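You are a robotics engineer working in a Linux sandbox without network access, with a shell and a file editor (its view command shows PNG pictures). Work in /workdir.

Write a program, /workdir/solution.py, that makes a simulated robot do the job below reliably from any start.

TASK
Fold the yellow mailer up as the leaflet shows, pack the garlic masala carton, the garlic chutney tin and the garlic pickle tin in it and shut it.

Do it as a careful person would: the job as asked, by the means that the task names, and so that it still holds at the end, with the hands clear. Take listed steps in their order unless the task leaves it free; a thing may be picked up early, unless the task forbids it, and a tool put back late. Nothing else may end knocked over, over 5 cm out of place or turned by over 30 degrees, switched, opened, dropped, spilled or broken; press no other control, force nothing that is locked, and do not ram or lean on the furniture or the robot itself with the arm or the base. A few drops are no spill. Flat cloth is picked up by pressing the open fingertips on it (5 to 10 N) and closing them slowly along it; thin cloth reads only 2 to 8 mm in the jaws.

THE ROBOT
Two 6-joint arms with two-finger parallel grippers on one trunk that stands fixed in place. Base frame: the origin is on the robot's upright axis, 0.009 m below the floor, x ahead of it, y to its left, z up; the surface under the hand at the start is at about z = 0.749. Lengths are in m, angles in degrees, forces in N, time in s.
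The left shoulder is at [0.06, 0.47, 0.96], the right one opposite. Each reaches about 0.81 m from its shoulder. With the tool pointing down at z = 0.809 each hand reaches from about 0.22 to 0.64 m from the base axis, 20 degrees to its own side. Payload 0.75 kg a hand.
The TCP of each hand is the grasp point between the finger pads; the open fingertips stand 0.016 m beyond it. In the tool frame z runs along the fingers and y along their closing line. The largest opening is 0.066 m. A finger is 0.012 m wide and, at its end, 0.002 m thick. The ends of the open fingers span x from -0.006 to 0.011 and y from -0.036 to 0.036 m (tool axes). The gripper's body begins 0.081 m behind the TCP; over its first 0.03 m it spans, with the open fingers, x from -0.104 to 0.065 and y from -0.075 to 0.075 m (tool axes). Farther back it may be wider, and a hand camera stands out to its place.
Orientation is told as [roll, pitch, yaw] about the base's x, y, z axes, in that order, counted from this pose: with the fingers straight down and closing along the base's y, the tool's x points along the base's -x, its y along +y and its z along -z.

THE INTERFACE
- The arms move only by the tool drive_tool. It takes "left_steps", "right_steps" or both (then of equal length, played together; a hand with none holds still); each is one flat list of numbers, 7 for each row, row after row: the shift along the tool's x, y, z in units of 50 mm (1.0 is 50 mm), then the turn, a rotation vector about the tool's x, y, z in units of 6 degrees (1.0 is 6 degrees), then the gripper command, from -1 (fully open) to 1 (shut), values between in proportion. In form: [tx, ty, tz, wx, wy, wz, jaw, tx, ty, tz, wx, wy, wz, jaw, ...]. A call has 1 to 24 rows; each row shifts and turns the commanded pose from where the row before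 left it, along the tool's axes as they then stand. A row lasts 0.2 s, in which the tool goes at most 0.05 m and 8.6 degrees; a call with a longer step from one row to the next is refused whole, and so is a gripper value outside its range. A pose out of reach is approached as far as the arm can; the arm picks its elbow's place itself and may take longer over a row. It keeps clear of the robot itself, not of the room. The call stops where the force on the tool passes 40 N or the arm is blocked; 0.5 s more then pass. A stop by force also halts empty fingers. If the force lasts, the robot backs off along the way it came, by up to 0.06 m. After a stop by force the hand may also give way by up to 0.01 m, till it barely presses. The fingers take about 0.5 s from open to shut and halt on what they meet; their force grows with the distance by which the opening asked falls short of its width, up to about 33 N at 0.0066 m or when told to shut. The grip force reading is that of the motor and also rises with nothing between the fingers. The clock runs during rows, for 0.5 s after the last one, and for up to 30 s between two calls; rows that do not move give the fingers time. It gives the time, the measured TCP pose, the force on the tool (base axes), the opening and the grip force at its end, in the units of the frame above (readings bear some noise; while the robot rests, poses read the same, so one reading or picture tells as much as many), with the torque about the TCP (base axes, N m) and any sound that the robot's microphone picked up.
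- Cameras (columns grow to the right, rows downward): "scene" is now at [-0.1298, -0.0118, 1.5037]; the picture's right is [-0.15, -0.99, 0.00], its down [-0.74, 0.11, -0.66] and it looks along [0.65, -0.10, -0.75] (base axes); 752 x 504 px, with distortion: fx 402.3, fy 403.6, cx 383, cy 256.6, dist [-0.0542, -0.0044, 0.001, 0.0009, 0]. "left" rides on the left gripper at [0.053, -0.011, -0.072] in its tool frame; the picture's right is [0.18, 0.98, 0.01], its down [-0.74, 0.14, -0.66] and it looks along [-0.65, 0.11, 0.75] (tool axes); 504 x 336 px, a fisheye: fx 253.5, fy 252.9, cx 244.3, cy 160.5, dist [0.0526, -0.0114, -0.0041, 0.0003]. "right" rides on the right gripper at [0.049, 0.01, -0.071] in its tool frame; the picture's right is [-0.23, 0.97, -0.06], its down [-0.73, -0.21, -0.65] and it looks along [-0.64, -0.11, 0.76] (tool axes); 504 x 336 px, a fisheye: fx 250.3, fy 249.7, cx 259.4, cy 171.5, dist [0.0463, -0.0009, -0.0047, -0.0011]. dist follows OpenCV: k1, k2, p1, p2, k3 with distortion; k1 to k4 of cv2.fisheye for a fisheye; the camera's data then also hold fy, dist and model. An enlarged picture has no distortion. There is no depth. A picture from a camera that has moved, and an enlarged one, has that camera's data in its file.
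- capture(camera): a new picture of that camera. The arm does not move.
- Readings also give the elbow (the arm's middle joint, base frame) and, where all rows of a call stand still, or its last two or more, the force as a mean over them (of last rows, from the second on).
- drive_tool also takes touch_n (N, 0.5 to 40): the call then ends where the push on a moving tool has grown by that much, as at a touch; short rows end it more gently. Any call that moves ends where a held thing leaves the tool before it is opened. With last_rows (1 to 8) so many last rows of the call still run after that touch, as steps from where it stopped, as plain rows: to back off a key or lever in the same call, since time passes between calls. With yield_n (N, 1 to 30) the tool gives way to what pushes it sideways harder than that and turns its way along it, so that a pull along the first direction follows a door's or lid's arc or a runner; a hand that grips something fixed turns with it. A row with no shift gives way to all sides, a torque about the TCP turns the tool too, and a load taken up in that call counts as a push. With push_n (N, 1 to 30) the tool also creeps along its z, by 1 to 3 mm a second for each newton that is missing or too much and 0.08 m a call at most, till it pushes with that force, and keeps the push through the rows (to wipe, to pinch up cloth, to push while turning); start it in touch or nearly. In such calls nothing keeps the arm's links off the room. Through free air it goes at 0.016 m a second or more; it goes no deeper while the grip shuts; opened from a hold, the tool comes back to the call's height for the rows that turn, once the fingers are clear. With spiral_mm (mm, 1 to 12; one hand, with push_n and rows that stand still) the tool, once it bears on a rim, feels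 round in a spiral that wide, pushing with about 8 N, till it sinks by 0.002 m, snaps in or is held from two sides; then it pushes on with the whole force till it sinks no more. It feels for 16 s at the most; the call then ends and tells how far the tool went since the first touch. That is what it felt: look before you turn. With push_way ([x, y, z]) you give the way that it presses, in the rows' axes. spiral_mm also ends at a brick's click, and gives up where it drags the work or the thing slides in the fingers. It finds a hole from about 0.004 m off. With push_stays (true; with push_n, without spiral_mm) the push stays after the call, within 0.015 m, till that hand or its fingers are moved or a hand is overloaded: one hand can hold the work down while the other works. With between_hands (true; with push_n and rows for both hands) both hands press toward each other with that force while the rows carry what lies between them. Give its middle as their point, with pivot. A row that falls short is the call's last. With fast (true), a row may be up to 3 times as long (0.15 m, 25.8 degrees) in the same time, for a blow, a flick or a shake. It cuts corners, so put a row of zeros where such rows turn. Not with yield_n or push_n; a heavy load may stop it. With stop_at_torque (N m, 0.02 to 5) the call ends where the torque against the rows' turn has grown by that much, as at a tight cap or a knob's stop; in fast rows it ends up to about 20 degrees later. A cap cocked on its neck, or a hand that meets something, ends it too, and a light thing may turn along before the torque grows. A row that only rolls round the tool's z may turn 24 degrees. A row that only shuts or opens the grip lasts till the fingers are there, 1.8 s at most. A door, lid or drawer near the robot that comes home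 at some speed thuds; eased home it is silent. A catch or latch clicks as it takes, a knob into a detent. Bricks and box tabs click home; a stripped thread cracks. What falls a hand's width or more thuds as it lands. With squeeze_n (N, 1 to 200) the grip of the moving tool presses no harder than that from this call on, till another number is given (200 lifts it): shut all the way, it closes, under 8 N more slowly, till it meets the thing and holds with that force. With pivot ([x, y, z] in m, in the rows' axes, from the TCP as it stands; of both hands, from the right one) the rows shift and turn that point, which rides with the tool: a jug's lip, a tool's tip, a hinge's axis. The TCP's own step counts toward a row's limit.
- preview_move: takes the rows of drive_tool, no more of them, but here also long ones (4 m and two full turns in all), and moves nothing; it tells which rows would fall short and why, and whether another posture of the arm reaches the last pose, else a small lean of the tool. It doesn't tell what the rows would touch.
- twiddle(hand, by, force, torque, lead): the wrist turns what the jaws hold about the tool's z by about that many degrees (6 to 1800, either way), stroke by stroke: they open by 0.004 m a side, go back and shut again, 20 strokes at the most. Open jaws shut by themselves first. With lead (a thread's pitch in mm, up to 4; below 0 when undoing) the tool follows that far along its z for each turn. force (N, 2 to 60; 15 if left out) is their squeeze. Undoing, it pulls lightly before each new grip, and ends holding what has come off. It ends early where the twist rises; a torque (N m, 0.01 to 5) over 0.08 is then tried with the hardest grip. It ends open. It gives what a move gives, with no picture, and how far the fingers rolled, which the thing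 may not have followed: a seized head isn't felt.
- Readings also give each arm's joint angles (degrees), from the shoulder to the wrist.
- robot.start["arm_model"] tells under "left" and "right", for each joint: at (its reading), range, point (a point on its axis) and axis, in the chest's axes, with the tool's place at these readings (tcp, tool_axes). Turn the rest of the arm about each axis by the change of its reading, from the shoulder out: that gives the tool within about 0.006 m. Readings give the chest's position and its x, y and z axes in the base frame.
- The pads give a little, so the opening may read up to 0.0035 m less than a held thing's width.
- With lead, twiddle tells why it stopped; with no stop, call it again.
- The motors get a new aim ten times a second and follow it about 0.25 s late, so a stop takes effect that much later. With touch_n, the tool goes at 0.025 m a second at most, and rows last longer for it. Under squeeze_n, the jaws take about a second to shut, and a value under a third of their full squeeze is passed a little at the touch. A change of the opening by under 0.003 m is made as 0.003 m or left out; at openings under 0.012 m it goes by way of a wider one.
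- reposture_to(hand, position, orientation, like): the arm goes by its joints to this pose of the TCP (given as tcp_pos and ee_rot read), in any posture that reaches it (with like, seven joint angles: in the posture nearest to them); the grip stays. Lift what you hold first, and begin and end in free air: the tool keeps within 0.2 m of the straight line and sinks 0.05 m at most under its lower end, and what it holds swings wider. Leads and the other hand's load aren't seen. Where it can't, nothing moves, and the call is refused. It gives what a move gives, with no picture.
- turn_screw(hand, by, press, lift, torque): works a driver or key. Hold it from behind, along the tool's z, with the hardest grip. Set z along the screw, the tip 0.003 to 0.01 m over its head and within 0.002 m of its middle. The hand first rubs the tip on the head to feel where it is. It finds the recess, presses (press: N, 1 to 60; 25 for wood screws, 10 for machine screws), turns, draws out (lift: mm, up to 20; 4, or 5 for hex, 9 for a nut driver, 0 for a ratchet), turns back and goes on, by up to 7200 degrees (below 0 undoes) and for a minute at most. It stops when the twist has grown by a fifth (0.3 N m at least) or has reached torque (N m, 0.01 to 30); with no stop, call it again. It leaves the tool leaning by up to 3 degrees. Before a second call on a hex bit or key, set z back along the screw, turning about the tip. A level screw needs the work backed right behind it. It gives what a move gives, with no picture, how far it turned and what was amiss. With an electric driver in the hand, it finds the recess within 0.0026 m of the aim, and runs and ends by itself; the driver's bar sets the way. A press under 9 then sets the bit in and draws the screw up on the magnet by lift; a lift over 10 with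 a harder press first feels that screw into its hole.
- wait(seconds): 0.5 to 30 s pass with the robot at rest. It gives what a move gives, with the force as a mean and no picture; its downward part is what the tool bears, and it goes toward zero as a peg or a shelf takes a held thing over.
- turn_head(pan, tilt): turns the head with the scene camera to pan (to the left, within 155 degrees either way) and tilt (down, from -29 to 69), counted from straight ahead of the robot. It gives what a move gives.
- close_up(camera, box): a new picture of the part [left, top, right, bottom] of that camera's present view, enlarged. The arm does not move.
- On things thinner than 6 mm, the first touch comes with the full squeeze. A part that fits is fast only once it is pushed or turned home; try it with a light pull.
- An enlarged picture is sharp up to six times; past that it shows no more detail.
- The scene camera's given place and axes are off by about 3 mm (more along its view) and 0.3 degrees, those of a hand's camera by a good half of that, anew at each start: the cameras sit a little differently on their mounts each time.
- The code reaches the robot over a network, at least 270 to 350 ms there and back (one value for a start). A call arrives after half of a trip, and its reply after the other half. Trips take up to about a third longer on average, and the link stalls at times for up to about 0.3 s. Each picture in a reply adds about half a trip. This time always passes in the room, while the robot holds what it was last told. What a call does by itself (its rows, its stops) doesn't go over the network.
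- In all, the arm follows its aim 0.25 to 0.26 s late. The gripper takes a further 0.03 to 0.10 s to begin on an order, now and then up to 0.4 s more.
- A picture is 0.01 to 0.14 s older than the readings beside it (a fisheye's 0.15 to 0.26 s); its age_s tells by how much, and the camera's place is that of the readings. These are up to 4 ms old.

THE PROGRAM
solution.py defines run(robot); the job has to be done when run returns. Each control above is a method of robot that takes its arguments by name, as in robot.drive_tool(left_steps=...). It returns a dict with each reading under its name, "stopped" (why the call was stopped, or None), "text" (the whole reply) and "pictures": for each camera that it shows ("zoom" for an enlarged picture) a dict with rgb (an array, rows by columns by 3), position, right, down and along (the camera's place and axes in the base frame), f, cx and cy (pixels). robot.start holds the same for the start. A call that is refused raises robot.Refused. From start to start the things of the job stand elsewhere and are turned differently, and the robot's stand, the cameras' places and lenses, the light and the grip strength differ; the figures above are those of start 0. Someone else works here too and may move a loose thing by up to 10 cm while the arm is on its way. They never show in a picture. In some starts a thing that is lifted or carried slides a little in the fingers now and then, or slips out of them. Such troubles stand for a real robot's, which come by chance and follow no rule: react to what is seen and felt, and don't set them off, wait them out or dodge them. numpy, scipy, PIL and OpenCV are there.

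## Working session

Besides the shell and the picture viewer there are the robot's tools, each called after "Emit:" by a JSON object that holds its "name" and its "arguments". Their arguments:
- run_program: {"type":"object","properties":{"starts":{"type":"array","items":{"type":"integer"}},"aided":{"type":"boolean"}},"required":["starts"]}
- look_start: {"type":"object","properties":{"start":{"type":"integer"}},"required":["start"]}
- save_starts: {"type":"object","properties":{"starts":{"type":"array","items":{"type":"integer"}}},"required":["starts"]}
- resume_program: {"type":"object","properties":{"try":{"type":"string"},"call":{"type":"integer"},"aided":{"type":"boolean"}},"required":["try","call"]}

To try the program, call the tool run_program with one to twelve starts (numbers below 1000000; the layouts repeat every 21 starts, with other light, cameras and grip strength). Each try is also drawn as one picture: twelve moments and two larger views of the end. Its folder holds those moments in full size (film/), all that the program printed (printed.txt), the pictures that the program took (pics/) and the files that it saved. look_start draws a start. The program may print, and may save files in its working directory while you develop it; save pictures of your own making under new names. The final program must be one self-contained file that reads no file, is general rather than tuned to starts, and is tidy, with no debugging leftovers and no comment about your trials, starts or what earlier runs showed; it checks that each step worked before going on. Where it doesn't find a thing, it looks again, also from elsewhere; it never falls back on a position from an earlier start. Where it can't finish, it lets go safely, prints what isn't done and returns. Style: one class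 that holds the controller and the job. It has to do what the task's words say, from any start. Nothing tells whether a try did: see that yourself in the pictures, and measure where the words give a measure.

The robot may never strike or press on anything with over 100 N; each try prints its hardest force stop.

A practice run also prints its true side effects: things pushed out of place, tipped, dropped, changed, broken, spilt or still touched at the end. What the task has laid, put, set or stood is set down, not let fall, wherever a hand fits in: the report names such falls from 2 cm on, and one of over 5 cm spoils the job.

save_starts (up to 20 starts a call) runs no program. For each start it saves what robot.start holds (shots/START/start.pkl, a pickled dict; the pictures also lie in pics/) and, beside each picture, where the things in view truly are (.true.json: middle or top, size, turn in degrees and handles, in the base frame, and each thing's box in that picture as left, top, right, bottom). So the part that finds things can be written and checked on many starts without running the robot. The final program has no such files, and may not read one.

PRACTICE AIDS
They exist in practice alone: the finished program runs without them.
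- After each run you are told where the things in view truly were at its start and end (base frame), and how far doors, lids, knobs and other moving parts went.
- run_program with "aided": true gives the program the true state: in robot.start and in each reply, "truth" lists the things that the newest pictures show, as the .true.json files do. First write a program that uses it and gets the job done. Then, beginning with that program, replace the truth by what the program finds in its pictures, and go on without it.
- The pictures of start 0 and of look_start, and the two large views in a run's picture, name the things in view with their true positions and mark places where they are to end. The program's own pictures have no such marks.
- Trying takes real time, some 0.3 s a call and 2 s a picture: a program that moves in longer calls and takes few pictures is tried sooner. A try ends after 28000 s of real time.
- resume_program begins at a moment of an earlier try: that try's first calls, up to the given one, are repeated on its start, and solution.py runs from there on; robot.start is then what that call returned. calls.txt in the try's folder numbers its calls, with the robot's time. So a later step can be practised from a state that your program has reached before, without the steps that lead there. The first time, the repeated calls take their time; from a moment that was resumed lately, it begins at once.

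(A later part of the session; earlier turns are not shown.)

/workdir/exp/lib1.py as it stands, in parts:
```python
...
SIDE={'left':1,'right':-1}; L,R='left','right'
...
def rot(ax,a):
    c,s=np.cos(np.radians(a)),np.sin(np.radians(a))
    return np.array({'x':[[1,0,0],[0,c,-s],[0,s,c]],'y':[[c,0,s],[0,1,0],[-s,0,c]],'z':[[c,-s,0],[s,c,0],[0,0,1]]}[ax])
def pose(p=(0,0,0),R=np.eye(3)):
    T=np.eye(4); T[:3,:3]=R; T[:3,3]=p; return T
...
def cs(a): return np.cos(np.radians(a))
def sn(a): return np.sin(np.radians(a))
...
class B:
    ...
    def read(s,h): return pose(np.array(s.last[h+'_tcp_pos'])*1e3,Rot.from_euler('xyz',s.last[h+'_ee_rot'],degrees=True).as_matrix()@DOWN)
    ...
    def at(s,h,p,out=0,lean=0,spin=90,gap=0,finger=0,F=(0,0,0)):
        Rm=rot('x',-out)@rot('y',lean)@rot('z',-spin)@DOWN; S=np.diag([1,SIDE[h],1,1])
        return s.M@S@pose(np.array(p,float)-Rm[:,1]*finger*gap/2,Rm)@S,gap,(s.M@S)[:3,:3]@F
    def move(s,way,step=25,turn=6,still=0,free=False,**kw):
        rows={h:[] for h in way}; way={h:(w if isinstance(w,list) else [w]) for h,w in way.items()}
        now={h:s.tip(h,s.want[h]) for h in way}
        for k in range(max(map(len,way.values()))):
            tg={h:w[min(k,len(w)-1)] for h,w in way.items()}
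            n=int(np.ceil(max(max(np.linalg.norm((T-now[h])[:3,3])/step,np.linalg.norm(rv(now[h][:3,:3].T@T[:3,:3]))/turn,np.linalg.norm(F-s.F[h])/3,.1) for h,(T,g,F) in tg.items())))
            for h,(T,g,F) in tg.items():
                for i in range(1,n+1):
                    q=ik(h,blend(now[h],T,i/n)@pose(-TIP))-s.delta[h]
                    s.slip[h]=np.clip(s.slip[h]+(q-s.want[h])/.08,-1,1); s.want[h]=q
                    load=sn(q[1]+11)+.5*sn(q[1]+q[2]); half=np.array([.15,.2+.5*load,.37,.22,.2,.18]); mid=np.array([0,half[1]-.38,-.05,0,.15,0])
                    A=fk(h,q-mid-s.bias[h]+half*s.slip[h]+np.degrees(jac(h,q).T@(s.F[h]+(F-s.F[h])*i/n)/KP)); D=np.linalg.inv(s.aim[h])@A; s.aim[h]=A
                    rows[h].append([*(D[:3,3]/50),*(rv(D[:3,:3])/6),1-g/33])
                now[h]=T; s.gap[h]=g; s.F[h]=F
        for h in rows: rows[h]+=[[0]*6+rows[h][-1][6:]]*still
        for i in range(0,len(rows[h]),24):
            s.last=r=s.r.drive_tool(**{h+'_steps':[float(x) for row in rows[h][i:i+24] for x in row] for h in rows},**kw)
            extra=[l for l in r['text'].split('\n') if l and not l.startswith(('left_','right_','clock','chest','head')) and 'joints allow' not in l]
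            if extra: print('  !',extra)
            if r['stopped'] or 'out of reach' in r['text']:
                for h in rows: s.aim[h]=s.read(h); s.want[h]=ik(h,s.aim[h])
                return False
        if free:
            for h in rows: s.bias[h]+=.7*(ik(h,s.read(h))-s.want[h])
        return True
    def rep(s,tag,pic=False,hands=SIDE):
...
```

Emit:
{"name": "run_program", "arguments": {"starts": [3], "aided": true}}

```text
start 3: the program ran to its end; ended at 81 s after 36 calls; force stops 0; side effects: parcel is still touched; picture: runs/008_start3/film.png
truly, at the start (base frame, m): yellow mailer middle [0.341, 0.027, 0.741], turned -94.0 degrees; garlic masala carton middle [0.335, 0.349, 0.75], turned -116.0 degrees; yellow mailer inside top [0.345, 0.027, 0.743], turned -94.0 degrees; garlic chutney tin middle [0.393, -0.288, 0.749], turned -113.0 degrees; garlic pickle tin middle [0.505, -0.345, 0.751], turned 167.0 degrees; yellow mailer left outer wall middle [0.35, 0.157, 0.741], turned to 0.0 degrees (shut 90.0, open 0.0); yellow mailer left wall top middle [0.353, 0.192, 0.741], turned to 0.0 degrees (shut 90.0, open 0.0); yellow mailer left front ear middle [0.258, 0.156, 0.741], turned to -0.0 degrees (shut 90.0, open 0.0); yellow mailer right inner wall middle [0.328, -0.171, 0.741], turned to 0.0 degrees (shut 90.0, open 0.0); yellow mailer right wall top middle [0.33, -0.137, 0.741], turned to 0.0 degrees (shut 90.0, open 0.0); yellow mailer front wall middle [0.249, 0.034, 0.741], turned to 0.0 degrees (shut 90.0, open 0.0); yellow mailer left back ear middle [0.441, 0.143, 0.741], turned to 0.0 degrees (shut 90.0, open 0.0); yellow mailer right outer wall middle [0.332, -0.102, 0.741], turned to 0.0 degrees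 (shut 90.0, open 0.0); yellow mailer left inner wall middle [0.355, 0.226, 0.741], turned to 0.0 degrees (shut 90.0, open 0.0); yellow mailer back wall middle [0.434, 0.021, 0.741], turned to -0.0 degrees (shut 90.0, open 0.0); yellow mailer right front ear middle [0.241, -0.089, 0.741], turned to -0.0 degrees (shut 90.0, open 0.0)
truly, at the end (base frame, m): yellow mailer middle [0.406, 0.021, 0.741], turned -96.0 degrees; garlic masala carton middle [0.335, 0.349, 0.75], turned -116.0 degrees; yellow mailer inside top [0.41, 0.021, 0.743], turned -96.0 degrees; garlic chutney tin middle [0.393, -0.288, 0.749], turned -113.0 degrees; garlic pickle tin middle [0.505, -0.345, 0.751], turned 167.0 degrees; yellow mailer left outer wall middle [0.419, 0.151, 0.741], turned to 0.0 degrees (shut 90.0, open 0.0); yellow mailer left back ear middle [0.509, 0.134, 0.741], turned to 0.1 degrees (shut 90.0, open 0.0); yellow mailer front wall middle [0.313, 0.031, 0.742], turned to 1.0 degrees (shut 90.0, open 0.0); yellow mailer back wall middle [0.498, 0.012, 0.741], turned to 0.0 degrees (shut 90.0, open 0.0); yellow mailer left wall top middle [0.422, 0.186, 0.741], turned to 0.0 degrees (shut 90.0, open 0.0); yellow mailer right front ear middle [0.302, -0.091, 0.742], turned to 0.0 degrees (shut 90.0, open 0.0); yellow mailer right outer wall middle [0.393, -0.108, 0.741], turned to -0.0 degrees (shut 90.0, open 0.0); yellow mailer left inner wall middle [0.426, 0.22, 0.741], turned to 0.0 degrees (shut 90.0, open 0.0); yellow mailer left front ear middle [0.327, 0.152, 0.742], turned to 0.0 degrees (shut 90.0, open 0.0); yellow mailer left lid wing middle [0.601, 0.113, 0.741], turned to 0.0 degrees (shut 90.0, open 0.0); yellow mailer right wall top middle [0.389,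 -0.143, 0.741], turned to 0.0 degrees (shut 90.0, open 0.0)
truly, parts that move: yellow mailer left outer wall turns from 90 (shut) to 0 (open) degrees: 0 at the start, 0 to 0 on the way, 0 at the end; yellow mailer left wall top turns from 90 (shut) to 0 (open) degrees: 0 at the start, 0 to 0 on the way, 0 at the end; yellow mailer left front ear turns from 90 (shut) to 0 (open) degrees: -0 at the start, -0 to -0 on the way, 0 at the end; yellow mailer right inner wall turns from 90 (shut) to 0 (open) degrees: 0 at the start, 0 to 0 on the way, 0 at the end; yellow mailer right wall top turns from 90 (shut) to 0 (open) degrees: 0 at the start, 0 to 0 on the way, 0 at the end; yellow mailer front wall turns from 90 (shut) to 0 (open) degrees: 0 at the start, 0 to 1 on the way, 1 at the end; yellow mailer left back ear turns from 90 (shut) to 0 (open) degrees: 0 at the start, 0 to 0.1 on the way, 0.1 at the end; yellow mailer right outer wall turns from 90 (shut) to 0 (open) degrees: 0 at the start, 0 to 0 on the way, -0 at the end
pre t5.8 l[19.4 69.8 15.4]e[-0.6 -0.2 0.4] r[ 18.8 -68.5 16.8]e[-1.2 1.5 1.8] M[ 0. -0. -0.] y-4 t0
down t8.6 l[21.2 67.9 4.6]e[ 1.2 -2.1 1.6] r[ 20.8 -68.2 2.6]e[ 0.8 1.8 -0.4] M[ 1. -1. -0.] y-4 t0
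drag t12.2 l[94.2 65.3 5.3]e[-5.8 -4.7 2.3] r[ 94. -67.9 2. ]e[-6. 2.1 -1. ] M[61. -1. -0.] y-7 t0
dragged t13.8 l[101.7 71.5 17.3]e[ 1.7 1.5 -2.7] r[100.5 -71.3 17.5]e[ 0.5 -1.3 -2.5] M[62. -0. -0.] y-7 t0
pre t16.6 l[34.5 64.8 14. ]e[-0.5 -0.2 -1. ] r[-98.6 -30.1 20.4]e[ 1.1 0.5 -1.5] M[ 0. 0. -0.] y-7 t0
down t19.7 l[34.5 64.2 6.5]e[-0.5 -0.8 2.5] r[-98.8 -29.9 6.7]e[ 0.9 0.7 -0.1] M[ 0. 0. -0.] y-7 t0
x-124 t21.1 l[34.6 64.1 6.4]e[-0.4 -0.9 2.4] r[-94.7 -29.7 5.6]e[-3. 0.9 -1.2] M[ 0. 0. -0.] y-7 t0
x-120 t22.4 l[34.6 64.2 6.4]e[-0.4 -0.8 2.4] r[-94.5 -29.3 5.5]e[-6.8 1.3 -1.3] M[ 0. 0. -0.] y-7 t0
x-116 t23.7 l[34.6 64.2 6.3]e[-0.4 -0.8 2.3] r[-94.5 -28.7 5. ]e[-10.7 1.9 -1.9] M[ 0. 0. -0.] y-7 t0
push t25.5 l[34.9 64.2 6.4]e[-0.1 -0.8 2.4] r[-93.3 -29.7 5.6]e[-1.6 0.9 -1.2] M[ 1. -1. -0.] y-7 t0
lift t28.0 l[35.4 63.7 6.2]e[ 0.4 -1.3 2.2] r[-71.4 -35.9 20.3]e[18.3 -5.3 -0.5] M[ 3. -2. -0.] y-6 t0 fw1
lift t28.0 l[35.4 63.7 6.2]e[ 0.4 -1.3 2.2] r[-71.4 -35.9 20.3]e[18.3 -5.3 -0.5] M[ 3. -2. -0.] y-6 t0 fw1
under t31.2 l[35.5 63.7 6.2]e[ 0.5 -1.3 2.2] r[-72.5 -32.5 17.3]e[ 0.2 -1.9 -1.6] M[ 3. -2. -0.] y-6 t0 fw1
push45 t34.2 r[-63.9 -31.4 37.8]e[ 0.6 -0.8 -1.6] M[ 3. -2. -0.] y-6 t0 fw1
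back8 t37.2 r[-74.7 -30.9 11.4]e[ 2.4 -0.3 -0.1] M[ 3. -2. -0.] y-6 t0 fw1
push90 t41.7 r[-31.8 -31.3 53.9]e[-0.5 -0.7 -0.9] M[ 3. -2. -0.] y-6 t0 fw1
back10 t46.2 r[-76. -31. 12.1]e[ 0.8 -0.4 -1.1] M[ 3. -2. -0.] y-6 t0 fw1
push120 t50.7 r[ -7.6 -30.9 47.7]e[-0.6 -0.3 -1.7] M[ 3. -2. -0.] y-6 t0 fw1
back40 t55.2 r[-66. -30.4 36. ]e[ 1.3 0.2 -0.1] M[ 3. -2. -0.] y-6 t0 fw1
push150 t59.7 r[ 8.1 -26.5 32.6]e[-3.2 4.1 0. ] M[ 3. -2. -0.] y-6 t0 fw1
back70 t64.1 r[-47.8 -30.2 48.6]e[-0.3 0.4 -2.7] M[ 3. -2. -0.] y-6 t0 fw1
wait t80.5 l[35.5 63.8 6.2]e[ 0.5 -1.2 2.2] r[-47.9 -30.3 48.6]e[-0.4 0.3 -2.6] M[ 3. -2. -0.] y-6 t0 fw1
```

```bash
cd /workdir; cat >> exp/lib1.py <<'E'
def sync(b):
    t=[t for t in b.r.capture(camera='scene')['truth'] if t['name']=='yellow mailer'][0]; b.M=pose([*np.array(t['centre'][:2])*1e3,741.3],rot('z',t['yaw']+90))
def ang(b,n): return ([t['now'] for t in b.last['truth'] if t['name']=='yellow mailer '+n]+[np.nan])[0]
E
cat > exp/e3.py <<'E'
def run(robot):
    b=B(robot)
    both=lambda x,y,z,F=(0,0,0):{h:b.at(h,[x,y,z],out=25,F=F) for h in SIDE}
    b.move(both(20,120,100),free=True); b.move(both(20,70,15),free=True)
    b.move(both(20,70,3),step=4); b.move(both(20,70,3,(0,0,-3)))
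    b.move(both(100,70,3,(0,0,-3)),step=6);  b.move(both(100,70,20),step=6)
    sync(b)
    f=lambda x,z,F=(0,0,0):b.at(R,[x,30,z],out=0,lean=-18,gap=66,finger=-1,F=F)
    hold=lambda z,F=0:b.at(L,[35,75,z],out=35,F=(0,0,-F))
    b.move({L:hold(15),R:f(-135,15)},free=True); b.rep('pre',1)
    b.move({L:[hold(4),hold(4,15)]},step=3)
    for N in(4,4,7,10):
        b.move({R:[f(-135,15),f(-135,-2),f(-126,-2),f(-126,-2,(N,0,0))]},step=4); b.rep(f'push{N}',0,[R])
        for z in(0,2,4,7,10):
            b.move({R:f(-126,z,(N,0,0))},step=2); b.rep(f' z{z} {ang(b,"front wall")}',0,[R])
            if ang(b,'front wall')>3: break
        b.move({R:f(-135,z)},step=2); b.rep(f' off {ang(b,"front wall")}',0,[R])
        if ang(b,'front wall')>2: break
    b.move({R:[f(-135,-2),f(-121,-2),f(-118,10),f(-108,12)]},step=2); b.rep('under',R)
    arc=lambda a,r=48:f(-61.5-r*cs(a)-2*sn(a),r*sn(a)-2*cs(a))
    a0=15
    if ang(b,'front wall')<5: return
    for a in(45,90,120,150):
        b.move({R:[arc(t) for t in np.linspace(a0,a,8)]},step=8); b.rep(f'push{a}',1,[R])
        a0=max(8,a-80)
        b.move({R:[arc(t) for t in np.linspace(a,a0,8)]},step=8); b.rep(f'back{a0}',1,[R])
    b.last=robot.wait(seconds=15); b.rep('wait',1)
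E
cat exp/lib1.py exp/e3.py > solution.py
```

```text
(no output)
```

Emit:
{"name": "run_program", "arguments": {"starts": [3], "aided": true}}

```text
start 3: the program ran to its end; ended at 64 s after 33 calls; force stops 0; side effects: parcel is still touched; picture: runs/009_start3/film.png
truly, at the start (base frame, m): yellow mailer middle [0.341, 0.027, 0.741], turned -94.0 degrees; garlic masala carton middle [0.335, 0.349, 0.75], turned -116.0 degrees; yellow mailer inside top [0.345, 0.027, 0.743], turned -94.0 degrees; garlic chutney tin middle [0.393, -0.288, 0.749], turned -113.0 degrees; garlic pickle tin middle [0.505, -0.345, 0.751], turned 167.0 degrees; yellow mailer left outer wall middle [0.35, 0.157, 0.741], turned to 0.0 degrees (shut 90.0, open 0.0); yellow mailer left wall top middle [0.353, 0.192, 0.741], turned to 0.0 degrees (shut 90.0, open 0.0); yellow mailer left front ear middle [0.258, 0.156, 0.741], turned to -0.0 degrees (shut 90.0, open 0.0); yellow mailer right inner wall middle [0.328, -0.171, 0.741], turned to 0.0 degrees (shut 90.0, open 0.0); yellow mailer right wall top middle [0.33, -0.137, 0.741], turned to 0.0 degrees (shut 90.0, open 0.0); yellow mailer front wall middle [0.249, 0.034, 0.741], turned to 0.0 degrees (shut 90.0, open 0.0); yellow mailer left back ear middle [0.441, 0.143, 0.741], turned to 0.0 degrees (shut 90.0, open 0.0); yellow mailer right outer wall middle [0.332, -0.102, 0.741], turned to 0.0 degrees (shut 90.0, open 0.0); yellow mailer left inner wall middle [0.355, 0.226, 0.741], turned to 0.0 degrees (shut 90.0, open 0.0); yellow mailer back wall middle [0.434, 0.021, 0.741], turned to -0.0 degrees (shut 90.0, open 0.0); yellow mailer right front ear middle [0.241, -0.089, 0.741], turned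 to -0.0 degrees (shut 90.0, open 0.0)
truly, at the end (base frame, m): yellow mailer middle [0.451, 0.029, 0.741], turned -75.0 degrees; garlic masala carton middle [0.335, 0.349, 0.75], turned -116.0 degrees; yellow mailer inside top [0.455, 0.03, 0.743], turned -75.0 degrees; garlic chutney tin middle [0.393, -0.288, 0.749], turned -113.0 degrees; garlic pickle tin middle [0.505, -0.345, 0.751], turned 167.0 degrees; yellow mailer front wall middle [0.361, 0.005, 0.742], turned to 0.6 degrees (shut 90.0, open 0.0); yellow mailer left outer wall middle [0.417, 0.154, 0.741], turned to 0.0 degrees (shut 90.0, open 0.0); yellow mailer left back ear middle [0.508, 0.171, 0.741], turned to 0.1 degrees (shut 90.0, open 0.0); yellow mailer left wall top middle [0.408, 0.188, 0.741], turned to 0.0 degrees (shut 90.0, open 0.0); yellow mailer back wall middle [0.541, 0.053, 0.741], turned to 0.0 degrees (shut 90.0, open 0.0); yellow mailer left inner wall middle [0.399, 0.221, 0.741], turned to 0.0 degrees (shut 90.0, open 0.0); yellow mailer left front ear middle [0.33, 0.123, 0.742], turned to 0.0 degrees (shut 90.0, open 0.0); yellow mailer right front ear middle [0.394, -0.113, 0.742], turned to 0.0 degrees (shut 90.0, open 0.0); yellow mailer left lid wing middle [0.601, 0.183, 0.741], turned to 0.0 degrees (shut 90.0, open 0.0); yellow mailer lid middle [0.629, 0.076, 0.741], turned to 0.0 degrees (shut 90.0, open 0.0); yellow mailer right outer wall middle [0.484, -0.097, 0.741], turned to -0.0 degrees (shut 90.0, open 0.0)
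truly, parts that move: yellow mailer left outer wall turns from 90 (shut) to 0 (open) degrees: 0 at the start, 0 to 0 on the way, 0 at the end; yellow mailer left wall top turns from 90 (shut) to 0 (open) degrees: 0 at the start, 0 to 0 on the way, 0 at the end; yellow mailer left front ear turns from 90 (shut) to 0 (open) degrees: -0 at the start, -0 to -0 on the way, 0 at the end; yellow mailer right inner wall turns from 90 (shut) to 0 (open) degrees: 0 at the start, 0 to 0 on the way, 0 at the end; yellow mailer right wall top turns from 90 (shut) to 0 (open) degrees: 0 at the start, 0 to 0 on the way, 0 at the end; yellow mailer front wall turns from 90 (shut) to 0 (open) degrees: 0 at the start, 0 to 4.1 on the way, 0.6 at the end; yellow mailer left back ear turns from 90 (shut) to 0 (open) degrees: 0 at the start, 0 to 0.1 on the way, 0.1 at the end; yellow mailer right outer wall turns from 90 (shut) to 0 (open) degrees: 0 at the start, 0 to 0 on the way, -0 at the end
pre t16.6 l[35. 74.2 14.7]e[-0. -0.8 -0.3] r[-104.3 -28.2 23.3]e[-0.7 1.8 -1.9] M[ 0. -0. -0.] y-7 t0
push4 t23.0 r[-91.8 -30.3 9. ]e[ 2.8 -0.3 0.8] M[ 3. 1. -0.] y-6 t0
z0 0.2 t24.2 r[-88.1 -31.6 9.6]e[ 6.5 -1.6 -0.6] M[ 6. 2. -0.] y-5 t0
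z2 0.4 t25.5 r[-87.9 -31.5 9.9]e[ 6.7 -1.5 -2.3] M[ 6. 2. -0.] y-5 t0
z4 2.5 t26.8 r[-87.7 -31.6 12.4]e[ 6.9 -1.6 -1.8] M[ 7. 2. -0.] y-5 t0 fw2
z7 4.1 t28.1 r[-85.9 -33. 14.2]e[ 8.7 -3. -3. ] M[ 8. 2. -0.] y-4 t0 fw4
off 0.7 t30.0 r[-100.9 -31.4 15.6]e[ 2.7 -1.4 -1.6] M[ 8. 2. -0.] y-4 t0 fw1
push4 t33.3 r[-84. -31.8 9.2]e[10.6 -1.8 1. ] M[10. 2. -0.] y-4 t0
z0 0.6 t34.5 r[-82.6 -32.5 9.8]e[12. -2.5 -0.4] M[11. 2. -0.] y-3 t0 fw1
z2 2.2 t35.8 r[-82.7 -32.9 11.7]e[11.9 -2.9 -0.5] M[11. 2. -0.] y-3 t0 fw2
z4 3.3 t37.0 r[-82.4 -32.8 12.8]e[12.2 -2.8 -1.4] M[11. 2. -0.] y-3 t0 fw3
off 1.1 t38.9 r[-101.5 -31.6 12.7]e[ 2.1 -1.6 -1.5] M[11. 2. -0.] y-3 t0 fw1
push7 t42.6 r[-70.8 -34.2 10.5]e[23.8 -4.2 2.3] M[21. 5. -0.] y0 t0 fw2
z0 2.8 t43.9 r[-59.9 -39.9 11.1]e[34.7 -9.9 0.9] M[29. 6. -0.] y4 t0 fw3
z2 3.8 t45.2 r[-59.8 -40. 12.1]e[ 34.8 -10. -0.1] M[29. 6. -0.] y4 t0 fw4
off 0.6 t47.0 r[-100.1 -31.2 11.1]e[ 3.5 -1.2 -1.1] M[29. 6. -0.] y4 t0 fw1
push10 t51.1 r[-41. -47. 11.8]e[ 53.6 -17. 3.6] M[43. 9. -0.] y11 t0
z0 0.2 t52.4 r[-30.3 -52.3 12.4]e[ 64.3 -22.3 2.2] M[50. 11. -0.] y15 t0
z2 2.4 t53.8 r[-29.6 -52.7 14.8]e[ 65.1 -22.7 2.6] M[51. 11. -0.] y15 t0 fw2
z4 3.8 t55.1 r[-29.3 -52.5 16.2]e[ 65.3 -22.5 2. ] M[51. 11. -0.] y15 t0 fw4
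off 0.6 t56.9 r[-100.5 -31.4 12.5]e[ 3.1 -1.4 -1.7] M[51. 11. -0.] y15 t0 fw1
under t63.7 l[48.5 91. 6.1]e[13.5 16. 2.1] r[-75.6 -32. 20.2]e[ 1. -2. -2.] M[51. 11. -0.] y15 t0 fw1
```

```bash
cd /workdir; cat > exp/e3.py <<'E'
def run(robot):
    b=B(robot)
    both=lambda x,y,z,F=(0,0,0):{h:b.at(h,[x,y,z],out=25,F=F) for h in SIDE}
    b.move(both(20,120,100),free=True); b.move(both(20,70,15),free=True)
    b.move(both(20,70,3),step=4); b.move(both(20,70,3,(0,0,-3)))
    b.move(both(100,70,3,(0,0,-3)),step=6);  b.move(both(100,70,20),step=6)
    sync(b)
    f=lambda x,z,F=(0,0,0):b.at(R,[x,25,z],out=0,lean=-18,gap=66,finger=-1,F=F)
    hold=lambda z,F=(0,0,0):b.at(L,[45,-10,z],out=45,lean=20,F=F)
    b.move({L:hold(15),R:f(-135,15)},free=True); b.rep('pre',1)
    b.move({L:[hold(4),hold(4,(0,0,-12))]},step=3)
    N=4
    edge=lambda a:f(-61.5-64.5*cs(a),64.5*sn(a)-2,(N*cs(a)+min(a/30,1)*sn(a),0,-N*sn(a)+min(a/30,1)*cs(a)))
    for top in(15,30,50):
        b.move({R:[f(-135,15),f(-135,-2),f(-127,-2)]},step=4)
        b.move({L:hold(4,(-2,0,-12)),R:edge(0)}); b.rep(f'push{N}')
        for a in range(5,top+1,5):
            b.move({R:edge(a)},step=2); b.rep(f' a{a} {ang(b,"front wall")}',0,[R])
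        b.move({L:hold(4,(0,0,-12)),R:f(-140,64*sn(a)+10)},step=4); b.rep(f' off {ang(b,"front wall")}',0,[R])
        if ang(b,'front wall')>2: break
    b.move({R:[f(-135,-2),f(-121,-2),f(-118,10),f(-108,12)]},step=3); b.rep('under',R)
    arc=lambda a,r=48:f(-61.5-r*cs(a)-2*sn(a),r*sn(a)-2*cs(a))
    a0=15
    if ang(b,'front wall')<5: return
    b.move({L:[hold(20),b.at(L,[45,75,20],out=40),b.at(L,[45,75,4],out=40,F=(0,0,-10))]},step=10)
    for a in(45,90,120,150):
        b.move({R:[arc(t) for t in np.linspace(a0,a,8)]},step=8); b.rep(f'push{a}',1,[R])
        a0=max(8,a-80)
        b.move({R:[arc(t) for t in np.linspace(a,a0,8)]},step=8); b.rep(f'back{a0}',1,[R])
    b.last=robot.wait(seconds=15); b.rep('wait',1)
E
cat exp/lib1.py exp/e3.py > solution.py
```

```text
(no output)
```

Emit:
{"name": "run_program", "arguments": {"starts": [3], "aided": true}}

```text
start 3: the program crashed; ended at 22 s after 12 calls; force stops 0; side effects: parcel is still touched; picture: runs/010_start3/film.png
truly, at the start (base frame, m): yellow mailer middle [0.341, 0.027, 0.741], turned -94.0 degrees; garlic masala carton middle [0.335, 0.349, 0.75], turned -116.0 degrees; yellow mailer inside top [0.345, 0.027, 0.743], turned -94.0 degrees; garlic chutney tin middle [0.393, -0.288, 0.749], turned -113.0 degrees; garlic pickle tin middle [0.505, -0.345, 0.751], turned 167.0 degrees; yellow mailer left outer wall middle [0.35, 0.157, 0.741], turned to 0.0 degrees (shut 90.0, open 0.0); yellow mailer left wall top middle [0.353, 0.192, 0.741], turned to 0.0 degrees (shut 90.0, open 0.0); yellow mailer left front ear middle [0.258, 0.156, 0.741], turned to -0.0 degrees (shut 90.0, open 0.0); yellow mailer right inner wall middle [0.328, -0.171, 0.741], turned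 to 0.0 degrees (shut 90.0, open 0.0); yellow mailer right wall top middle [0.33, -0.137, 0.741], turned to 0.0 degrees (shut 90.0, open 0.0); yellow mailer front wall middle [0.249, 0.034, 0.741], turned to 0.0 degrees (shut 90.0, open 0.0); yellow mailer left back ear middle [0.441, 0.143, 0.741], turned to 0.0 degrees (shut 90.0, open 0.0); yellow mailer right outer wall middle [0.332, -0.102, 0.741], turned to 0.0 degrees (shut 90.0, open 0.0); yellow mailer left inner wall middle [0.355, 0.226, 0.741], turned to 0.0 degrees (shut 90.0, open 0.0); yellow mailer back wall middle [0.434, 0.021, 0.741], turned to -0.0 degrees (shut 90.0, open 0.0); yellow mailer right front ear middle [0.241, -0.089, 0.741], turned to -0.0 degrees (shut 90.0, open 0.0)
truly, at the end (base frame, m): yellow mailer middle [0.402, 0.023, 0.741], turned -97.0 degrees; garlic masala carton middle [0.335, 0.349, 0.75], turned -116.0 degrees; yellow mailer inside top [0.406, 0.023, 0.743], turned -97.0 degrees; garlic chutney tin middle [0.393, -0.288, 0.749], turned -113.0 degrees; garlic pickle tin middle [0.505, -0.345, 0.751], turned 167.0 degrees; yellow mailer front wall middle [0.31, 0.035, 0.741], turned to 0.0 degrees (shut 90.0, open 0.0); yellow mailer back wall middle [0.495, 0.011, 0.741], turned to -0.0 degrees (shut 90.0, open 0.0); yellow mailer right front ear middle [0.296, -0.087, 0.741], turned to 0.0 degrees (shut 90.0, open 0.0); yellow mailer right back ear middle [0.478, -0.11, 0.741], turned to 0.1 degrees (shut 90.0, open 0.0); yellow mailer left back ear middle [0.509, 0.133, 0.741], turned to 0.1 degrees (shut 90.0, open 0.0); yellow mailer lid middle [0.585, 0.0, 0.741], turned to 0.0 degrees (shut 90.0, open 0.0); yellow mailer right outer wall middle [0.386,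 -0.106, 0.741], turned to 0.0 degrees (shut 90.0, open 0.0); yellow mailer left outer wall middle [0.419, 0.152, 0.741], turned to 0.0 degrees (shut 90.0, open 0.0); yellow mailer left front ear middle [0.327, 0.156, 0.741], turned to 0.1 degrees (shut 90.0, open 0.0); yellow mailer right wall top middle [0.381, -0.14, 0.741], turned to 0.0 degrees (shut 90.0, open 0.0); yellow mailer right lid wing middle [0.572, -0.11, 0.741], turned to 0.0 degrees (shut 90.0, open 0.0)
truly, parts that move: yellow mailer left outer wall turns from 90 (shut) to 0 (open) degrees: 0 at the start, 0 to 0 on the way, 0 at the end; yellow mailer left wall top turns from 90 (shut) to 0 (open) degrees: 0 at the start, 0 to 0 on the way, 0 at the end; yellow mailer left front ear turns from 90 (shut) to 0 (open) degrees: -0 at the start, -0 to 0.1 on the way, 0.1 at the end; yellow mailer right inner wall turns from 90 (shut) to 0 (open) degrees: 0 at the start, 0 to 0 on the way, 0 at the end; yellow mailer right wall top turns from 90 (shut) to 0 (open) degrees: 0 at the start, 0 to 0 on the way, 0 at the end; yellow mailer front wall turns from 90 (shut) to 0 (open) degrees: 0 at the start, 0 to 0 on the way, 0 at the end; yellow mailer left back ear turns from 90 (shut) to 0 (open) degrees: 0 at the start, 0 to 0.1 on the way, 0.1 at the end; yellow mailer right outer wall turns from 90 (shut) to 0 (open) degrees: 0 at the start, 0 to 0 on the way, 0 at the end
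pre t16.6 l[44.4 -9.2 12.3]e[-0.6 0.8 -2.7] r[-104.8 -23.4 22.7]e[-1.2 1.6 -2.5] M[ 0. -0. -0.] y-7 t0
  ! ['left hand out of reach, approached as far as the arm can: row 5 (row 5: joint 2 at its end (1 is at the shoulder); short by 0.013 m and 2.0 degrees)']
Traceback (most recent call last):
  File "solution.py", line 99, in run
    b.move({L:hold(4,(-2,0,-12)),R:edge(0)}); b.rep(f'push{N}')
    ~~~~~~^^^^^^^^^^^^^^^^^^^^^^^^^^^^^^^^^^
  File "solution.py", line 58, in move
    s.last=r=s.r.drive_tool(**{h+'_steps':[float(x) for row in rows[h][i:i+24] for x in row] for h in rows},**kw)
             ~~~~~~~~~~~~~~^^^^^^^^^^^^^^^^^^^^^^^^^^^^^^^^^^^^^^^^^^^^^^^^^^^^^^^^^^^^^^^^^^^^^^^^^^^^^^^^^^^^^^
Refused: row 1 steps farther than a row can; nothing moved
```

```bash
cd /workdir; sed -i 's/\[45,-10,z\],out=45,lean=20/[45,-5,z],out=45,lean=0/' exp/e3.py; sed -i 's/s.want\[h\]=ik(h,s.aim\[h\])$/s.want[h]=ik(h,s.aim[h]); s.F[h]=np.zeros(3)/' exp/lib1.py; cat exp/lib1.py exp/e3.py > solution.py
```

```text
(no output)
```

Emit:
{"name": "run_program", "arguments": {"starts": [3], "aided": true}}

```text
start 3: the program ran to its end; ended at 78 s after 41 calls; force stops 0; side effects: parcel is still touched; picture: runs/011_start3/film.png
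truly, at the start (base frame, m): yellow mailer middle [0.341, 0.027, 0.741], turned -94.0 degrees; garlic masala carton middle [0.335, 0.349, 0.75], turned -116.0 degrees; yellow mailer inside top [0.345, 0.027, 0.743], turned -94.0 degrees; garlic chutney tin middle [0.393, -0.288, 0.749], turned -113.0 degrees; garlic pickle tin middle [0.505, -0.345, 0.751], turned 167.0 degrees; yellow mailer left outer wall middle [0.35, 0.157, 0.741], turned to 0.0 degrees (shut 90.0, open 0.0); yellow mailer left wall top middle [0.353, 0.192, 0.741], turned to 0.0 degrees (shut 90.0, open 0.0); yellow mailer left front ear middle [0.258, 0.156, 0.741], turned to -0.0 degrees (shut 90.0, open 0.0); yellow mailer right inner wall middle [0.328, -0.171, 0.741], turned to 0.0 degrees (shut 90.0, open 0.0); yellow mailer right wall top middle [0.33, -0.137, 0.741], turned to 0.0 degrees (shut 90.0, open 0.0); yellow mailer front wall middle [0.249, 0.034, 0.741], turned to 0.0 degrees (shut 90.0, open 0.0); yellow mailer left back ear middle [0.441, 0.143, 0.741], turned to 0.0 degrees (shut 90.0, open 0.0); yellow mailer right outer wall middle [0.332, -0.102, 0.741], turned to 0.0 degrees (shut 90.0, open 0.0); yellow mailer left inner wall middle [0.355, 0.226, 0.741], turned to 0.0 degrees (shut 90.0, open 0.0); yellow mailer back wall middle [0.434, 0.021, 0.741], turned to -0.0 degrees (shut 90.0, open 0.0); yellow mailer right front ear middle [0.241, -0.089, 0.741], turned to -0.0 degrees (shut 90.0, open 0.0)
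truly, at the end (base frame, m): yellow mailer middle [0.403, 0.022, 0.741], turned -97.0 degrees; garlic masala carton middle [0.335, 0.349, 0.75], turned -116.0 degrees; yellow mailer inside top [0.407, 0.021, 0.743], turned -97.0 degrees; garlic chutney tin middle [0.393, -0.288, 0.749], turned -113.0 degrees; garlic pickle tin middle [0.505, -0.345, 0.751], turned 167.0 degrees; yellow mailer front wall middle [0.311, 0.032, 0.743], turned to 2.8 degrees (shut 90.0, open 0.0); yellow mailer back wall middle [0.496, 0.011, 0.741], turned to 0.1 degrees (shut 90.0, open 0.0); yellow mailer right front ear middle [0.298, -0.089, 0.743], turned to 0.0 degrees (shut 90.0, open 0.0); yellow mailer left back ear middle [0.509, 0.132, 0.741], turned to 0.1 degrees (shut 90.0, open 0.0); yellow mailer left outer wall middle [0.419, 0.151, 0.742], turned to 0.2 degrees (shut 90.0, open 0.0); yellow mailer right outer wall middle [0.388, -0.108, 0.741], turned to 0.1 degrees (shut 90.0, open 0.0); yellow mailer right back ear middle [0.48, -0.111, 0.741], turned to 0.0 degrees (shut 90.0, open 0.0); yellow mailer lid middle [0.587, 0.0, 0.741], turned to -0.1 degrees (shut 90.0, open 0.0); yellow mailer left front ear middle [0.327, 0.154, 0.743], turned to -0.0 degrees (shut 90.0, open 0.0); yellow mailer right wall top middle [0.384, -0.142, 0.741], turned to -0.0 degrees (shut 90.0, open 0.0); yellow mailer left wall top middle [0.423, 0.185, 0.742], turned to -0.0 degrees (shut 90.0, open 0.0)
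truly, parts that move: yellow mailer left outer wall turns from 90 (shut) to 0 (open) degrees: 0 at the start, 0 to 0.2 on the way, 0.2 at the end; yellow mailer left wall top turns from 90 (shut) to 0 (open) degrees: 0 at the start, 0 to 0 on the way, -0 at the end; yellow mailer left front ear turns from 90 (shut) to 0 (open) degrees: -0 at the start, -0 to -0 on the way, -0 at the end; yellow mailer right inner wall turns from 90 (shut) to 0 (open) degrees: 0 at the start, 0 to 0 on the way, 0 at the end; yellow mailer right wall top turns from 90 (shut) to 0 (open) degrees: 0 at the start, 0 to 0 on the way, -0 at the end; yellow mailer front wall turns from 90 (shut) to 0 (open) degrees: 0 at the start, 0 to 15.5 on the way, 2.8 at the end; yellow mailer left back ear turns from 90 (shut) to 0 (open) degrees: 0 at the start, 0 to 0.1 on the way, 0.1 at the end; yellow mailer right outer wall turns from 90 (shut) to 0 (open) degrees: 0 at the start, 0 to 0.2 on the way, 0.1 at the end
pre t17.0 l[44.2 -4.5 13. ]e[-0.8 0.5 -2. ] r[-103.8 -23.9 22.4]e[-0.1 1.1 -2.8] M[ 0. -0. -0.] y-7 t0
push4 t23.9 l[45.9 -6.2 6.4]e[ 0.9 -1.2 2.4] r[-94.2 -23.4 8.8]e[0.4 1.6 0.6] M[ 1. -1. -0.] y-7 t0
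a5 2.7 t25.4 r[-94.1 -23.5 12. ]e[ 0.3 1.5 -1.8] M[ 1. -1. -0.] y-7 t0 fw3
a10 7.8 t26.9 r[-93.7 -23.3 17.4]e[-0.1 1.7 -2. ] M[ 1. -1. -0.] y-7 t0 fw8
a15 0.1 t28.3 r[-61.1 -32.6 29.2]e[31.3 -7.6 4.3] M[ 1. -1. -0.] y-7 t0
off 0.1 t30.4 r[-108.3 -27.4 35. ]e[ 0.4 -2.4 -1.8] M[ 1. -1. -0.] y-7 t0
push4 t34.8 l[45.9 -6.1 6.4]e[ 0.9 -1.1 2.4] r[-93.9 -24.8 8.9]e[0.7 0.2 0.7] M[ 1. -1. -0.] y-7 t0
a5 2.3 t36.3 r[-93.7 -24.8 11.5]e[ 0.6 0.2 -2.3] M[ 1. -1. -0.] y-7 t0 fw2
a10 7.2 t37.7 r[-93.4 -24.6 16.9]e[ 0.2 0.4 -2.5] M[ 1. -1. -0.] y-7 t0 fw7
a15 11.6 t39.2 r[-92.8 -24.5 21.9]e[-0.4 0.5 -3. ] M[ 1. -1. -0.] y-7 t0 fw12
a20 0.3 t40.7 r[-59.6 -34.8 32.4]e[31.2 -9.8 2.2] M[ 1. -1. -0.] y-7 t0
a25 0.3 t42.2 r[-53. -37.2 36.2]e[ 35.5 -12.2 0.7] M[ 1. -1. -0.] y-7 t0
a30 0.3 t43.7 r[-51. -38. 41.5]e[ 35. -13. 1.1] M[ 1. -1. -0.] y-7 t0
off 0.3 t46.0 r[-108.2 -27.4 50.3]e[ 0.5 -2.4 -1.9] M[ 1. -1. -0.] y-7 t0
push4 t50.9 l[46.2 -5.9 6.3]e[ 1.2 -0.9 2.3] r[-93.6 -25.4 9. ]e[ 1. -0.4 0.8] M[ 1. -1. -0.] y-7 t0
a5 2.6 t52.4 r[-93.5 -25.5 11.5]e[ 0.9 -0.5 -2.3] M[ 1. -1. -0.] y-7 t0 fw3
a10 7.4 t53.9 r[-93.3 -25.3 17. ]e[ 0.4 -0.3 -2.4] M[ 2. -1. -0.] y-7 t0 fw7
a15 11.4 t55.4 r[-92.6 -25.3 21.4]e[-0.2 -0.3 -3.5] M[ 2. -1. -0.] y-7 t0 fw11
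a20 13.7 t56.9 r[-91.8 -25.5 25.7]e[-1.1 -0.5 -4.5] M[ 2. -1. 1.] y-7 t1 bw1 fw14
a25 15.5 t58.3 r[-90.8 -25.4 30.6]e[-2.2 -0.4 -4.8] M[ 2. -1. 2.] y-7 t2 bw2 fw16
a30 0.0 t59.8 r[-50.6 -38.9 40.3]e[ 35.4 -13.9 -0.1] M[ 2. 0. -0.] y-7 t0
a35 0.0 t61.3 r[-50. -38. 45.2]e[ 33. -13. 0.] M[ 2. 0. -0.] y-7 t0
a40 0.0 t62.8 r[-48.4 -38.7 48.9]e[ 31.2 -13.7 -0.8] M[ 1. 0. -0.] y-7 t0
a45 0.0 t64.2 r[-46.8 -38.5 52.3]e[ 28.9 -13.5 -1.5] M[ 1. 0. -0.] y-7 t0
a50 0.0 t65.7 r[-44.3 -38.3 56.7]e[ 27.3 -13.3 -0.9] M[ 1. 0. -0.] y-7 t0
off 0.0 t68.6 r[-106.7 -27.3 67.6]e[ 1.9 -2.3 -1.6] M[ 1. 0. -0.] y-7 t0
under t77.4 l[46. -5.7 6.6]e[ 1. -0.7 2.6] r[-75.5 -27.4 21. ]e[ 1.1 -2.4 -1.2] M[ 1. 0. -0.] y-7 t0 fw3
```

```bash
cd /workdir
cat > exp/e3.py <<'E'
def run(robot):
    b=B(robot)
    both=lambda x,y,z,F=(0,0,0):{h:b.at(h,[x,y,z],out=25,F=F) for h in SIDE}
    b.move(both(20,120,100),free=True); b.move(both(20,70,15),free=True)
    b.move(both(20,70,3),step=4); b.move(both(20,70,3,(0,0,-3)))
    b.move(both(100,70,3,(0,0,-3)),step=6);  b.move(both(100,70,20),step=6)
    sync(b)
    f=lambda x,z,F=(0,0,0):b.at(R,[x,25,z],out=0,lean=-18,gap=40,finger=-1,F=F)
    hold=lambda z,F=(0,0,0):b.at(L,[20,5,z],out=45,lean=0,F=F)
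    b.move({L:hold(15),R:f(-135,15)},free=True); b.rep('pre',1)
    b.move({L:[hold(4),hold(4,(0,0,-12))]},step=3)
    for z in(3,4,2,5,6):
        b.move({R:[f(-133,-2),f(-126,-2),f(-116,-2)]},step=4); b.rep(f'try {ang(b,"front wall")}',0,[R])
        if ang(b,'front wall')>3: break
        b.move({R:[f(-116,z),f(-133,z)]},step=3); b.rep(f' z{z} {ang(b,"front wall")}',0,[R])
    b.move({R:[f(-116,8),f(-108,12)]},step=3); b.rep('under',R)
    arc=lambda a,r=48:f(-61.5-r*cs(a)-2*sn(a),r*sn(a)-2*cs(a))
    a0=15
    if ang(b,'front wall')<5: return
    b.move({L:[hold(20),b.at(L,[10,75,20],out=40),b.at(L,[10,75,4],out=40,F=(0,0,-12))]},step=10)
    for a in(45,90,120,150):
        b.move({R:[arc(t) for t in np.linspace(a0,a,8)]},step=8); b.rep(f'push{a}',1,[R])
        a0=max(8,a-100)
        b.move({R:[arc(t) for t in np.linspace(a,a0,8)]},step=8); b.rep(f'back{a0}',1,[R])
    b.last=robot.wait(seconds=15); b.rep('wait',1)
E
cat exp/lib1.py exp/e3.py > solution.py
```

```text
(no output)
```

Emit:
{"name": "run_program", "arguments": {"starts": [3], "aided": true}}

```text
start 3: the program ran to its end; ended at 48 s after 22 calls; force stops 0; side effects: parcel is still touched; picture: runs/012_start3/film.png
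truly, at the start (base frame, m): yellow mailer middle [0.341, 0.027, 0.741], turned -94.0 degrees; garlic masala carton middle [0.335, 0.349, 0.75], turned -116.0 degrees; yellow mailer inside top [0.345, 0.027, 0.743], turned -94.0 degrees; garlic chutney tin middle [0.393, -0.288, 0.749], turned -113.0 degrees; garlic pickle tin middle [0.505, -0.345, 0.751], turned 167.0 degrees; yellow mailer left outer wall middle [0.35, 0.157, 0.741], turned to 0.0 degrees (shut 90.0, open 0.0); yellow mailer left wall top middle [0.353, 0.192, 0.741], turned to 0.0 degrees (shut 90.0, open 0.0); yellow mailer left front ear middle [0.258, 0.156, 0.741], turned to -0.0 degrees (shut 90.0, open 0.0); yellow mailer right inner wall middle [0.328, -0.171, 0.741], turned to 0.0 degrees (shut 90.0, open 0.0); yellow mailer right wall top middle [0.33, -0.137, 0.741], turned to 0.0 degrees (shut 90.0, open 0.0); yellow mailer front wall middle [0.249, 0.034, 0.741], turned to 0.0 degrees (shut 90.0, open 0.0); yellow mailer left back ear middle [0.441, 0.143, 0.741], turned to 0.0 degrees (shut 90.0, open 0.0); yellow mailer right outer wall middle [0.332, -0.102, 0.741], turned to 0.0 degrees (shut 90.0, open 0.0); yellow mailer left inner wall middle [0.355, 0.226, 0.741], turned to 0.0 degrees (shut 90.0, open 0.0); yellow mailer back wall middle [0.434, 0.021, 0.741], turned to -0.0 degrees (shut 90.0, open 0.0); yellow mailer right front ear middle [0.241, -0.089, 0.741], turned to -0.0 degrees (shut 90.0, open 0.0)
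truly, at the end (base frame, m): yellow mailer middle [0.401, 0.022, 0.741], turned -97.0 degrees; garlic masala carton middle [0.335, 0.349, 0.75], turned -116.0 degrees; yellow mailer inside top [0.405, 0.022, 0.743], turned -97.0 degrees; garlic chutney tin middle [0.393, -0.288, 0.749], turned -113.0 degrees; garlic pickle tin middle [0.505, -0.345, 0.751], turned 167.0 degrees; yellow mailer front wall middle [0.308, 0.033, 0.742], turned to 0.8 degrees (shut 90.0, open 0.0); yellow mailer back wall middle [0.493, 0.012, 0.741], turned to 0.0 degrees (shut 90.0, open 0.0); yellow mailer right front ear middle [0.295, -0.089, 0.742], turned to 0.0 degrees (shut 90.0, open 0.0); yellow mailer left outer wall middle [0.416, 0.152, 0.741], turned to 0.0 degrees (shut 90.0, open 0.0); yellow mailer left back ear middle [0.506, 0.133, 0.741], turned to 0.1 degrees (shut 90.0, open 0.0); yellow mailer right outer wall middle [0.386, -0.107, 0.741], turned to -0.0 degrees (shut 90.0, open 0.0); yellow mailer left front ear middle [0.324, 0.155, 0.742], turned to 0.0 degrees (shut 90.0, open 0.0); yellow mailer right back ear middle [0.478, -0.11, 0.741], turned to 0.0 degrees (shut 90.0, open 0.0); yellow mailer left wall top middle [0.42, 0.186, 0.741], turned to 0.0 degrees (shut 90.0, open 0.0); yellow mailer lid middle [0.584, 0.001, 0.741], turned to 0.0 degrees (shut 90.0, open 0.0); yellow mailer right wall top middle [0.382, -0.141, 0.741], turned to 0.0 degrees (shut 90.0, open 0.0)
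truly, parts that move: yellow mailer left outer wall turns from 90 (shut) to 0 (open) degrees: 0 at the start, 0 to 0 on the way, 0 at the end; yellow mailer left wall top turns from 90 (shut) to 0 (open) degrees: 0 at the start, 0 to 0 on the way, 0 at the end; yellow mailer left front ear turns from 90 (shut) to 0 (open) degrees: -0 at the start, -0 to -0 on the way, 0 at the end; yellow mailer right inner wall turns from 90 (shut) to 0 (open) degrees: 0 at the start, 0 to 0 on the way, 0 at the end; yellow mailer right wall top turns from 90 (shut) to 0 (open) degrees: 0 at the start, 0 to 0 on the way, 0 at the end; yellow mailer front wall turns from 90 (shut) to 0 (open) degrees: 0 at the start, 0 to 1.5 on the way, 0.8 at the end; yellow mailer left back ear turns from 90 (shut) to 0 (open) degrees: 0 at the start, 0 to 0.1 on the way, 0.1 at the end; yellow mailer right outer wall turns from 90 (shut) to 0 (open) degrees: 0 at the start, 0 to 0 on the way, -0 at the end
pre t16.8 l[19.2 5. 14. ]e[-0.8 -0. -1. ] r[-117.7 -23.3 18.1]e[-1.7 1.7 -3.1] M[ 0. 0. -0.] y-7 t0
try -0.0 t22.6 r[-107.8 -23.3 4.3]e[-10.9 1.7 0.1] M[ 0. 0. -0.] y-7 t0
z3 1.3 t25.1 r[-110.8 -26.4 8.1]e[ 3.1 -1.4 -1.1] M[ 0. 0. -0.] y-7 t0 fw1
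try 1.3 t27.3 r[-107.6 -24.4 4.2]e[-10.6 0.6 0. ] M[ 0. 0. -0.] y-7 t0 fw1
z4 1.2 t29.8 r[-111.1 -26.3 8.4]e[ 2.9 -1.3 -1.7] M[ 0. 0. -0.] y-7 t0 fw1
try 1.1 t32.1 r[-107.7 -24.8 4.2]e[-10.8 0.2 0. ] M[ 0. 0. -0.] y-7 t0 fw1
z2 1.3 t34.6 r[-109.7 -26.3 6.7]e[ 4.3 -1.3 -1.5] M[ 0. 0. -0.] y-7 t0 fw1
try 1.5 t36.7 r[-107.7 -23.4 4. ]e[-10.8 1.6 -0.2] M[ 0. 0. -0.] y-7 t0 fw2
z5 0.9 t39.4 r[-109.6 -27.7 9.5]e[ 4.4 -2.7 -1.6] M[ 0. 0. -0.] y-7 t0 fw1
try 1.3 t41.6 r[-107.7 -22.6 4.1]e[-10.8 2.4 -0. ] M[ 0. 0. -0.] y-7 t0 fw1
z6 0.8 t44.5 r[-109.7 -27.9 10.9]e[ 4.3 -2.9 -1.2] M[ 0. 0. -0.] y-7 t0 fw1
under t47.2 l[21.4 2.9 6.4]e[ 1.4 -2.1 2.4] r[-86.7 -26.2 16.5]e[ 2.2 -1.2 -1.7] M[ 0. 0. -0.] y-7 t0 fw1
```

```bash
cd /workdir; python3 - <<'E'
s=open('exp/e3.py').read()
s=s.replace("[f(-133,-2),f(-126,-2),f(-116,-2)]","[f(-133,-7),f(-126,-7),f(-110,-7)]").replace("for z in(3,4,2,5,6)","for z in(1,2,3,0,4,5)").replace("[f(-116,z),f(-133,z)]","[f(-110,z),f(-137,z)]")
open('exp/e3.py','w').write(s)
E
cat exp/lib1.py exp/e3.py > solution.py
```

```text
(no output)
```

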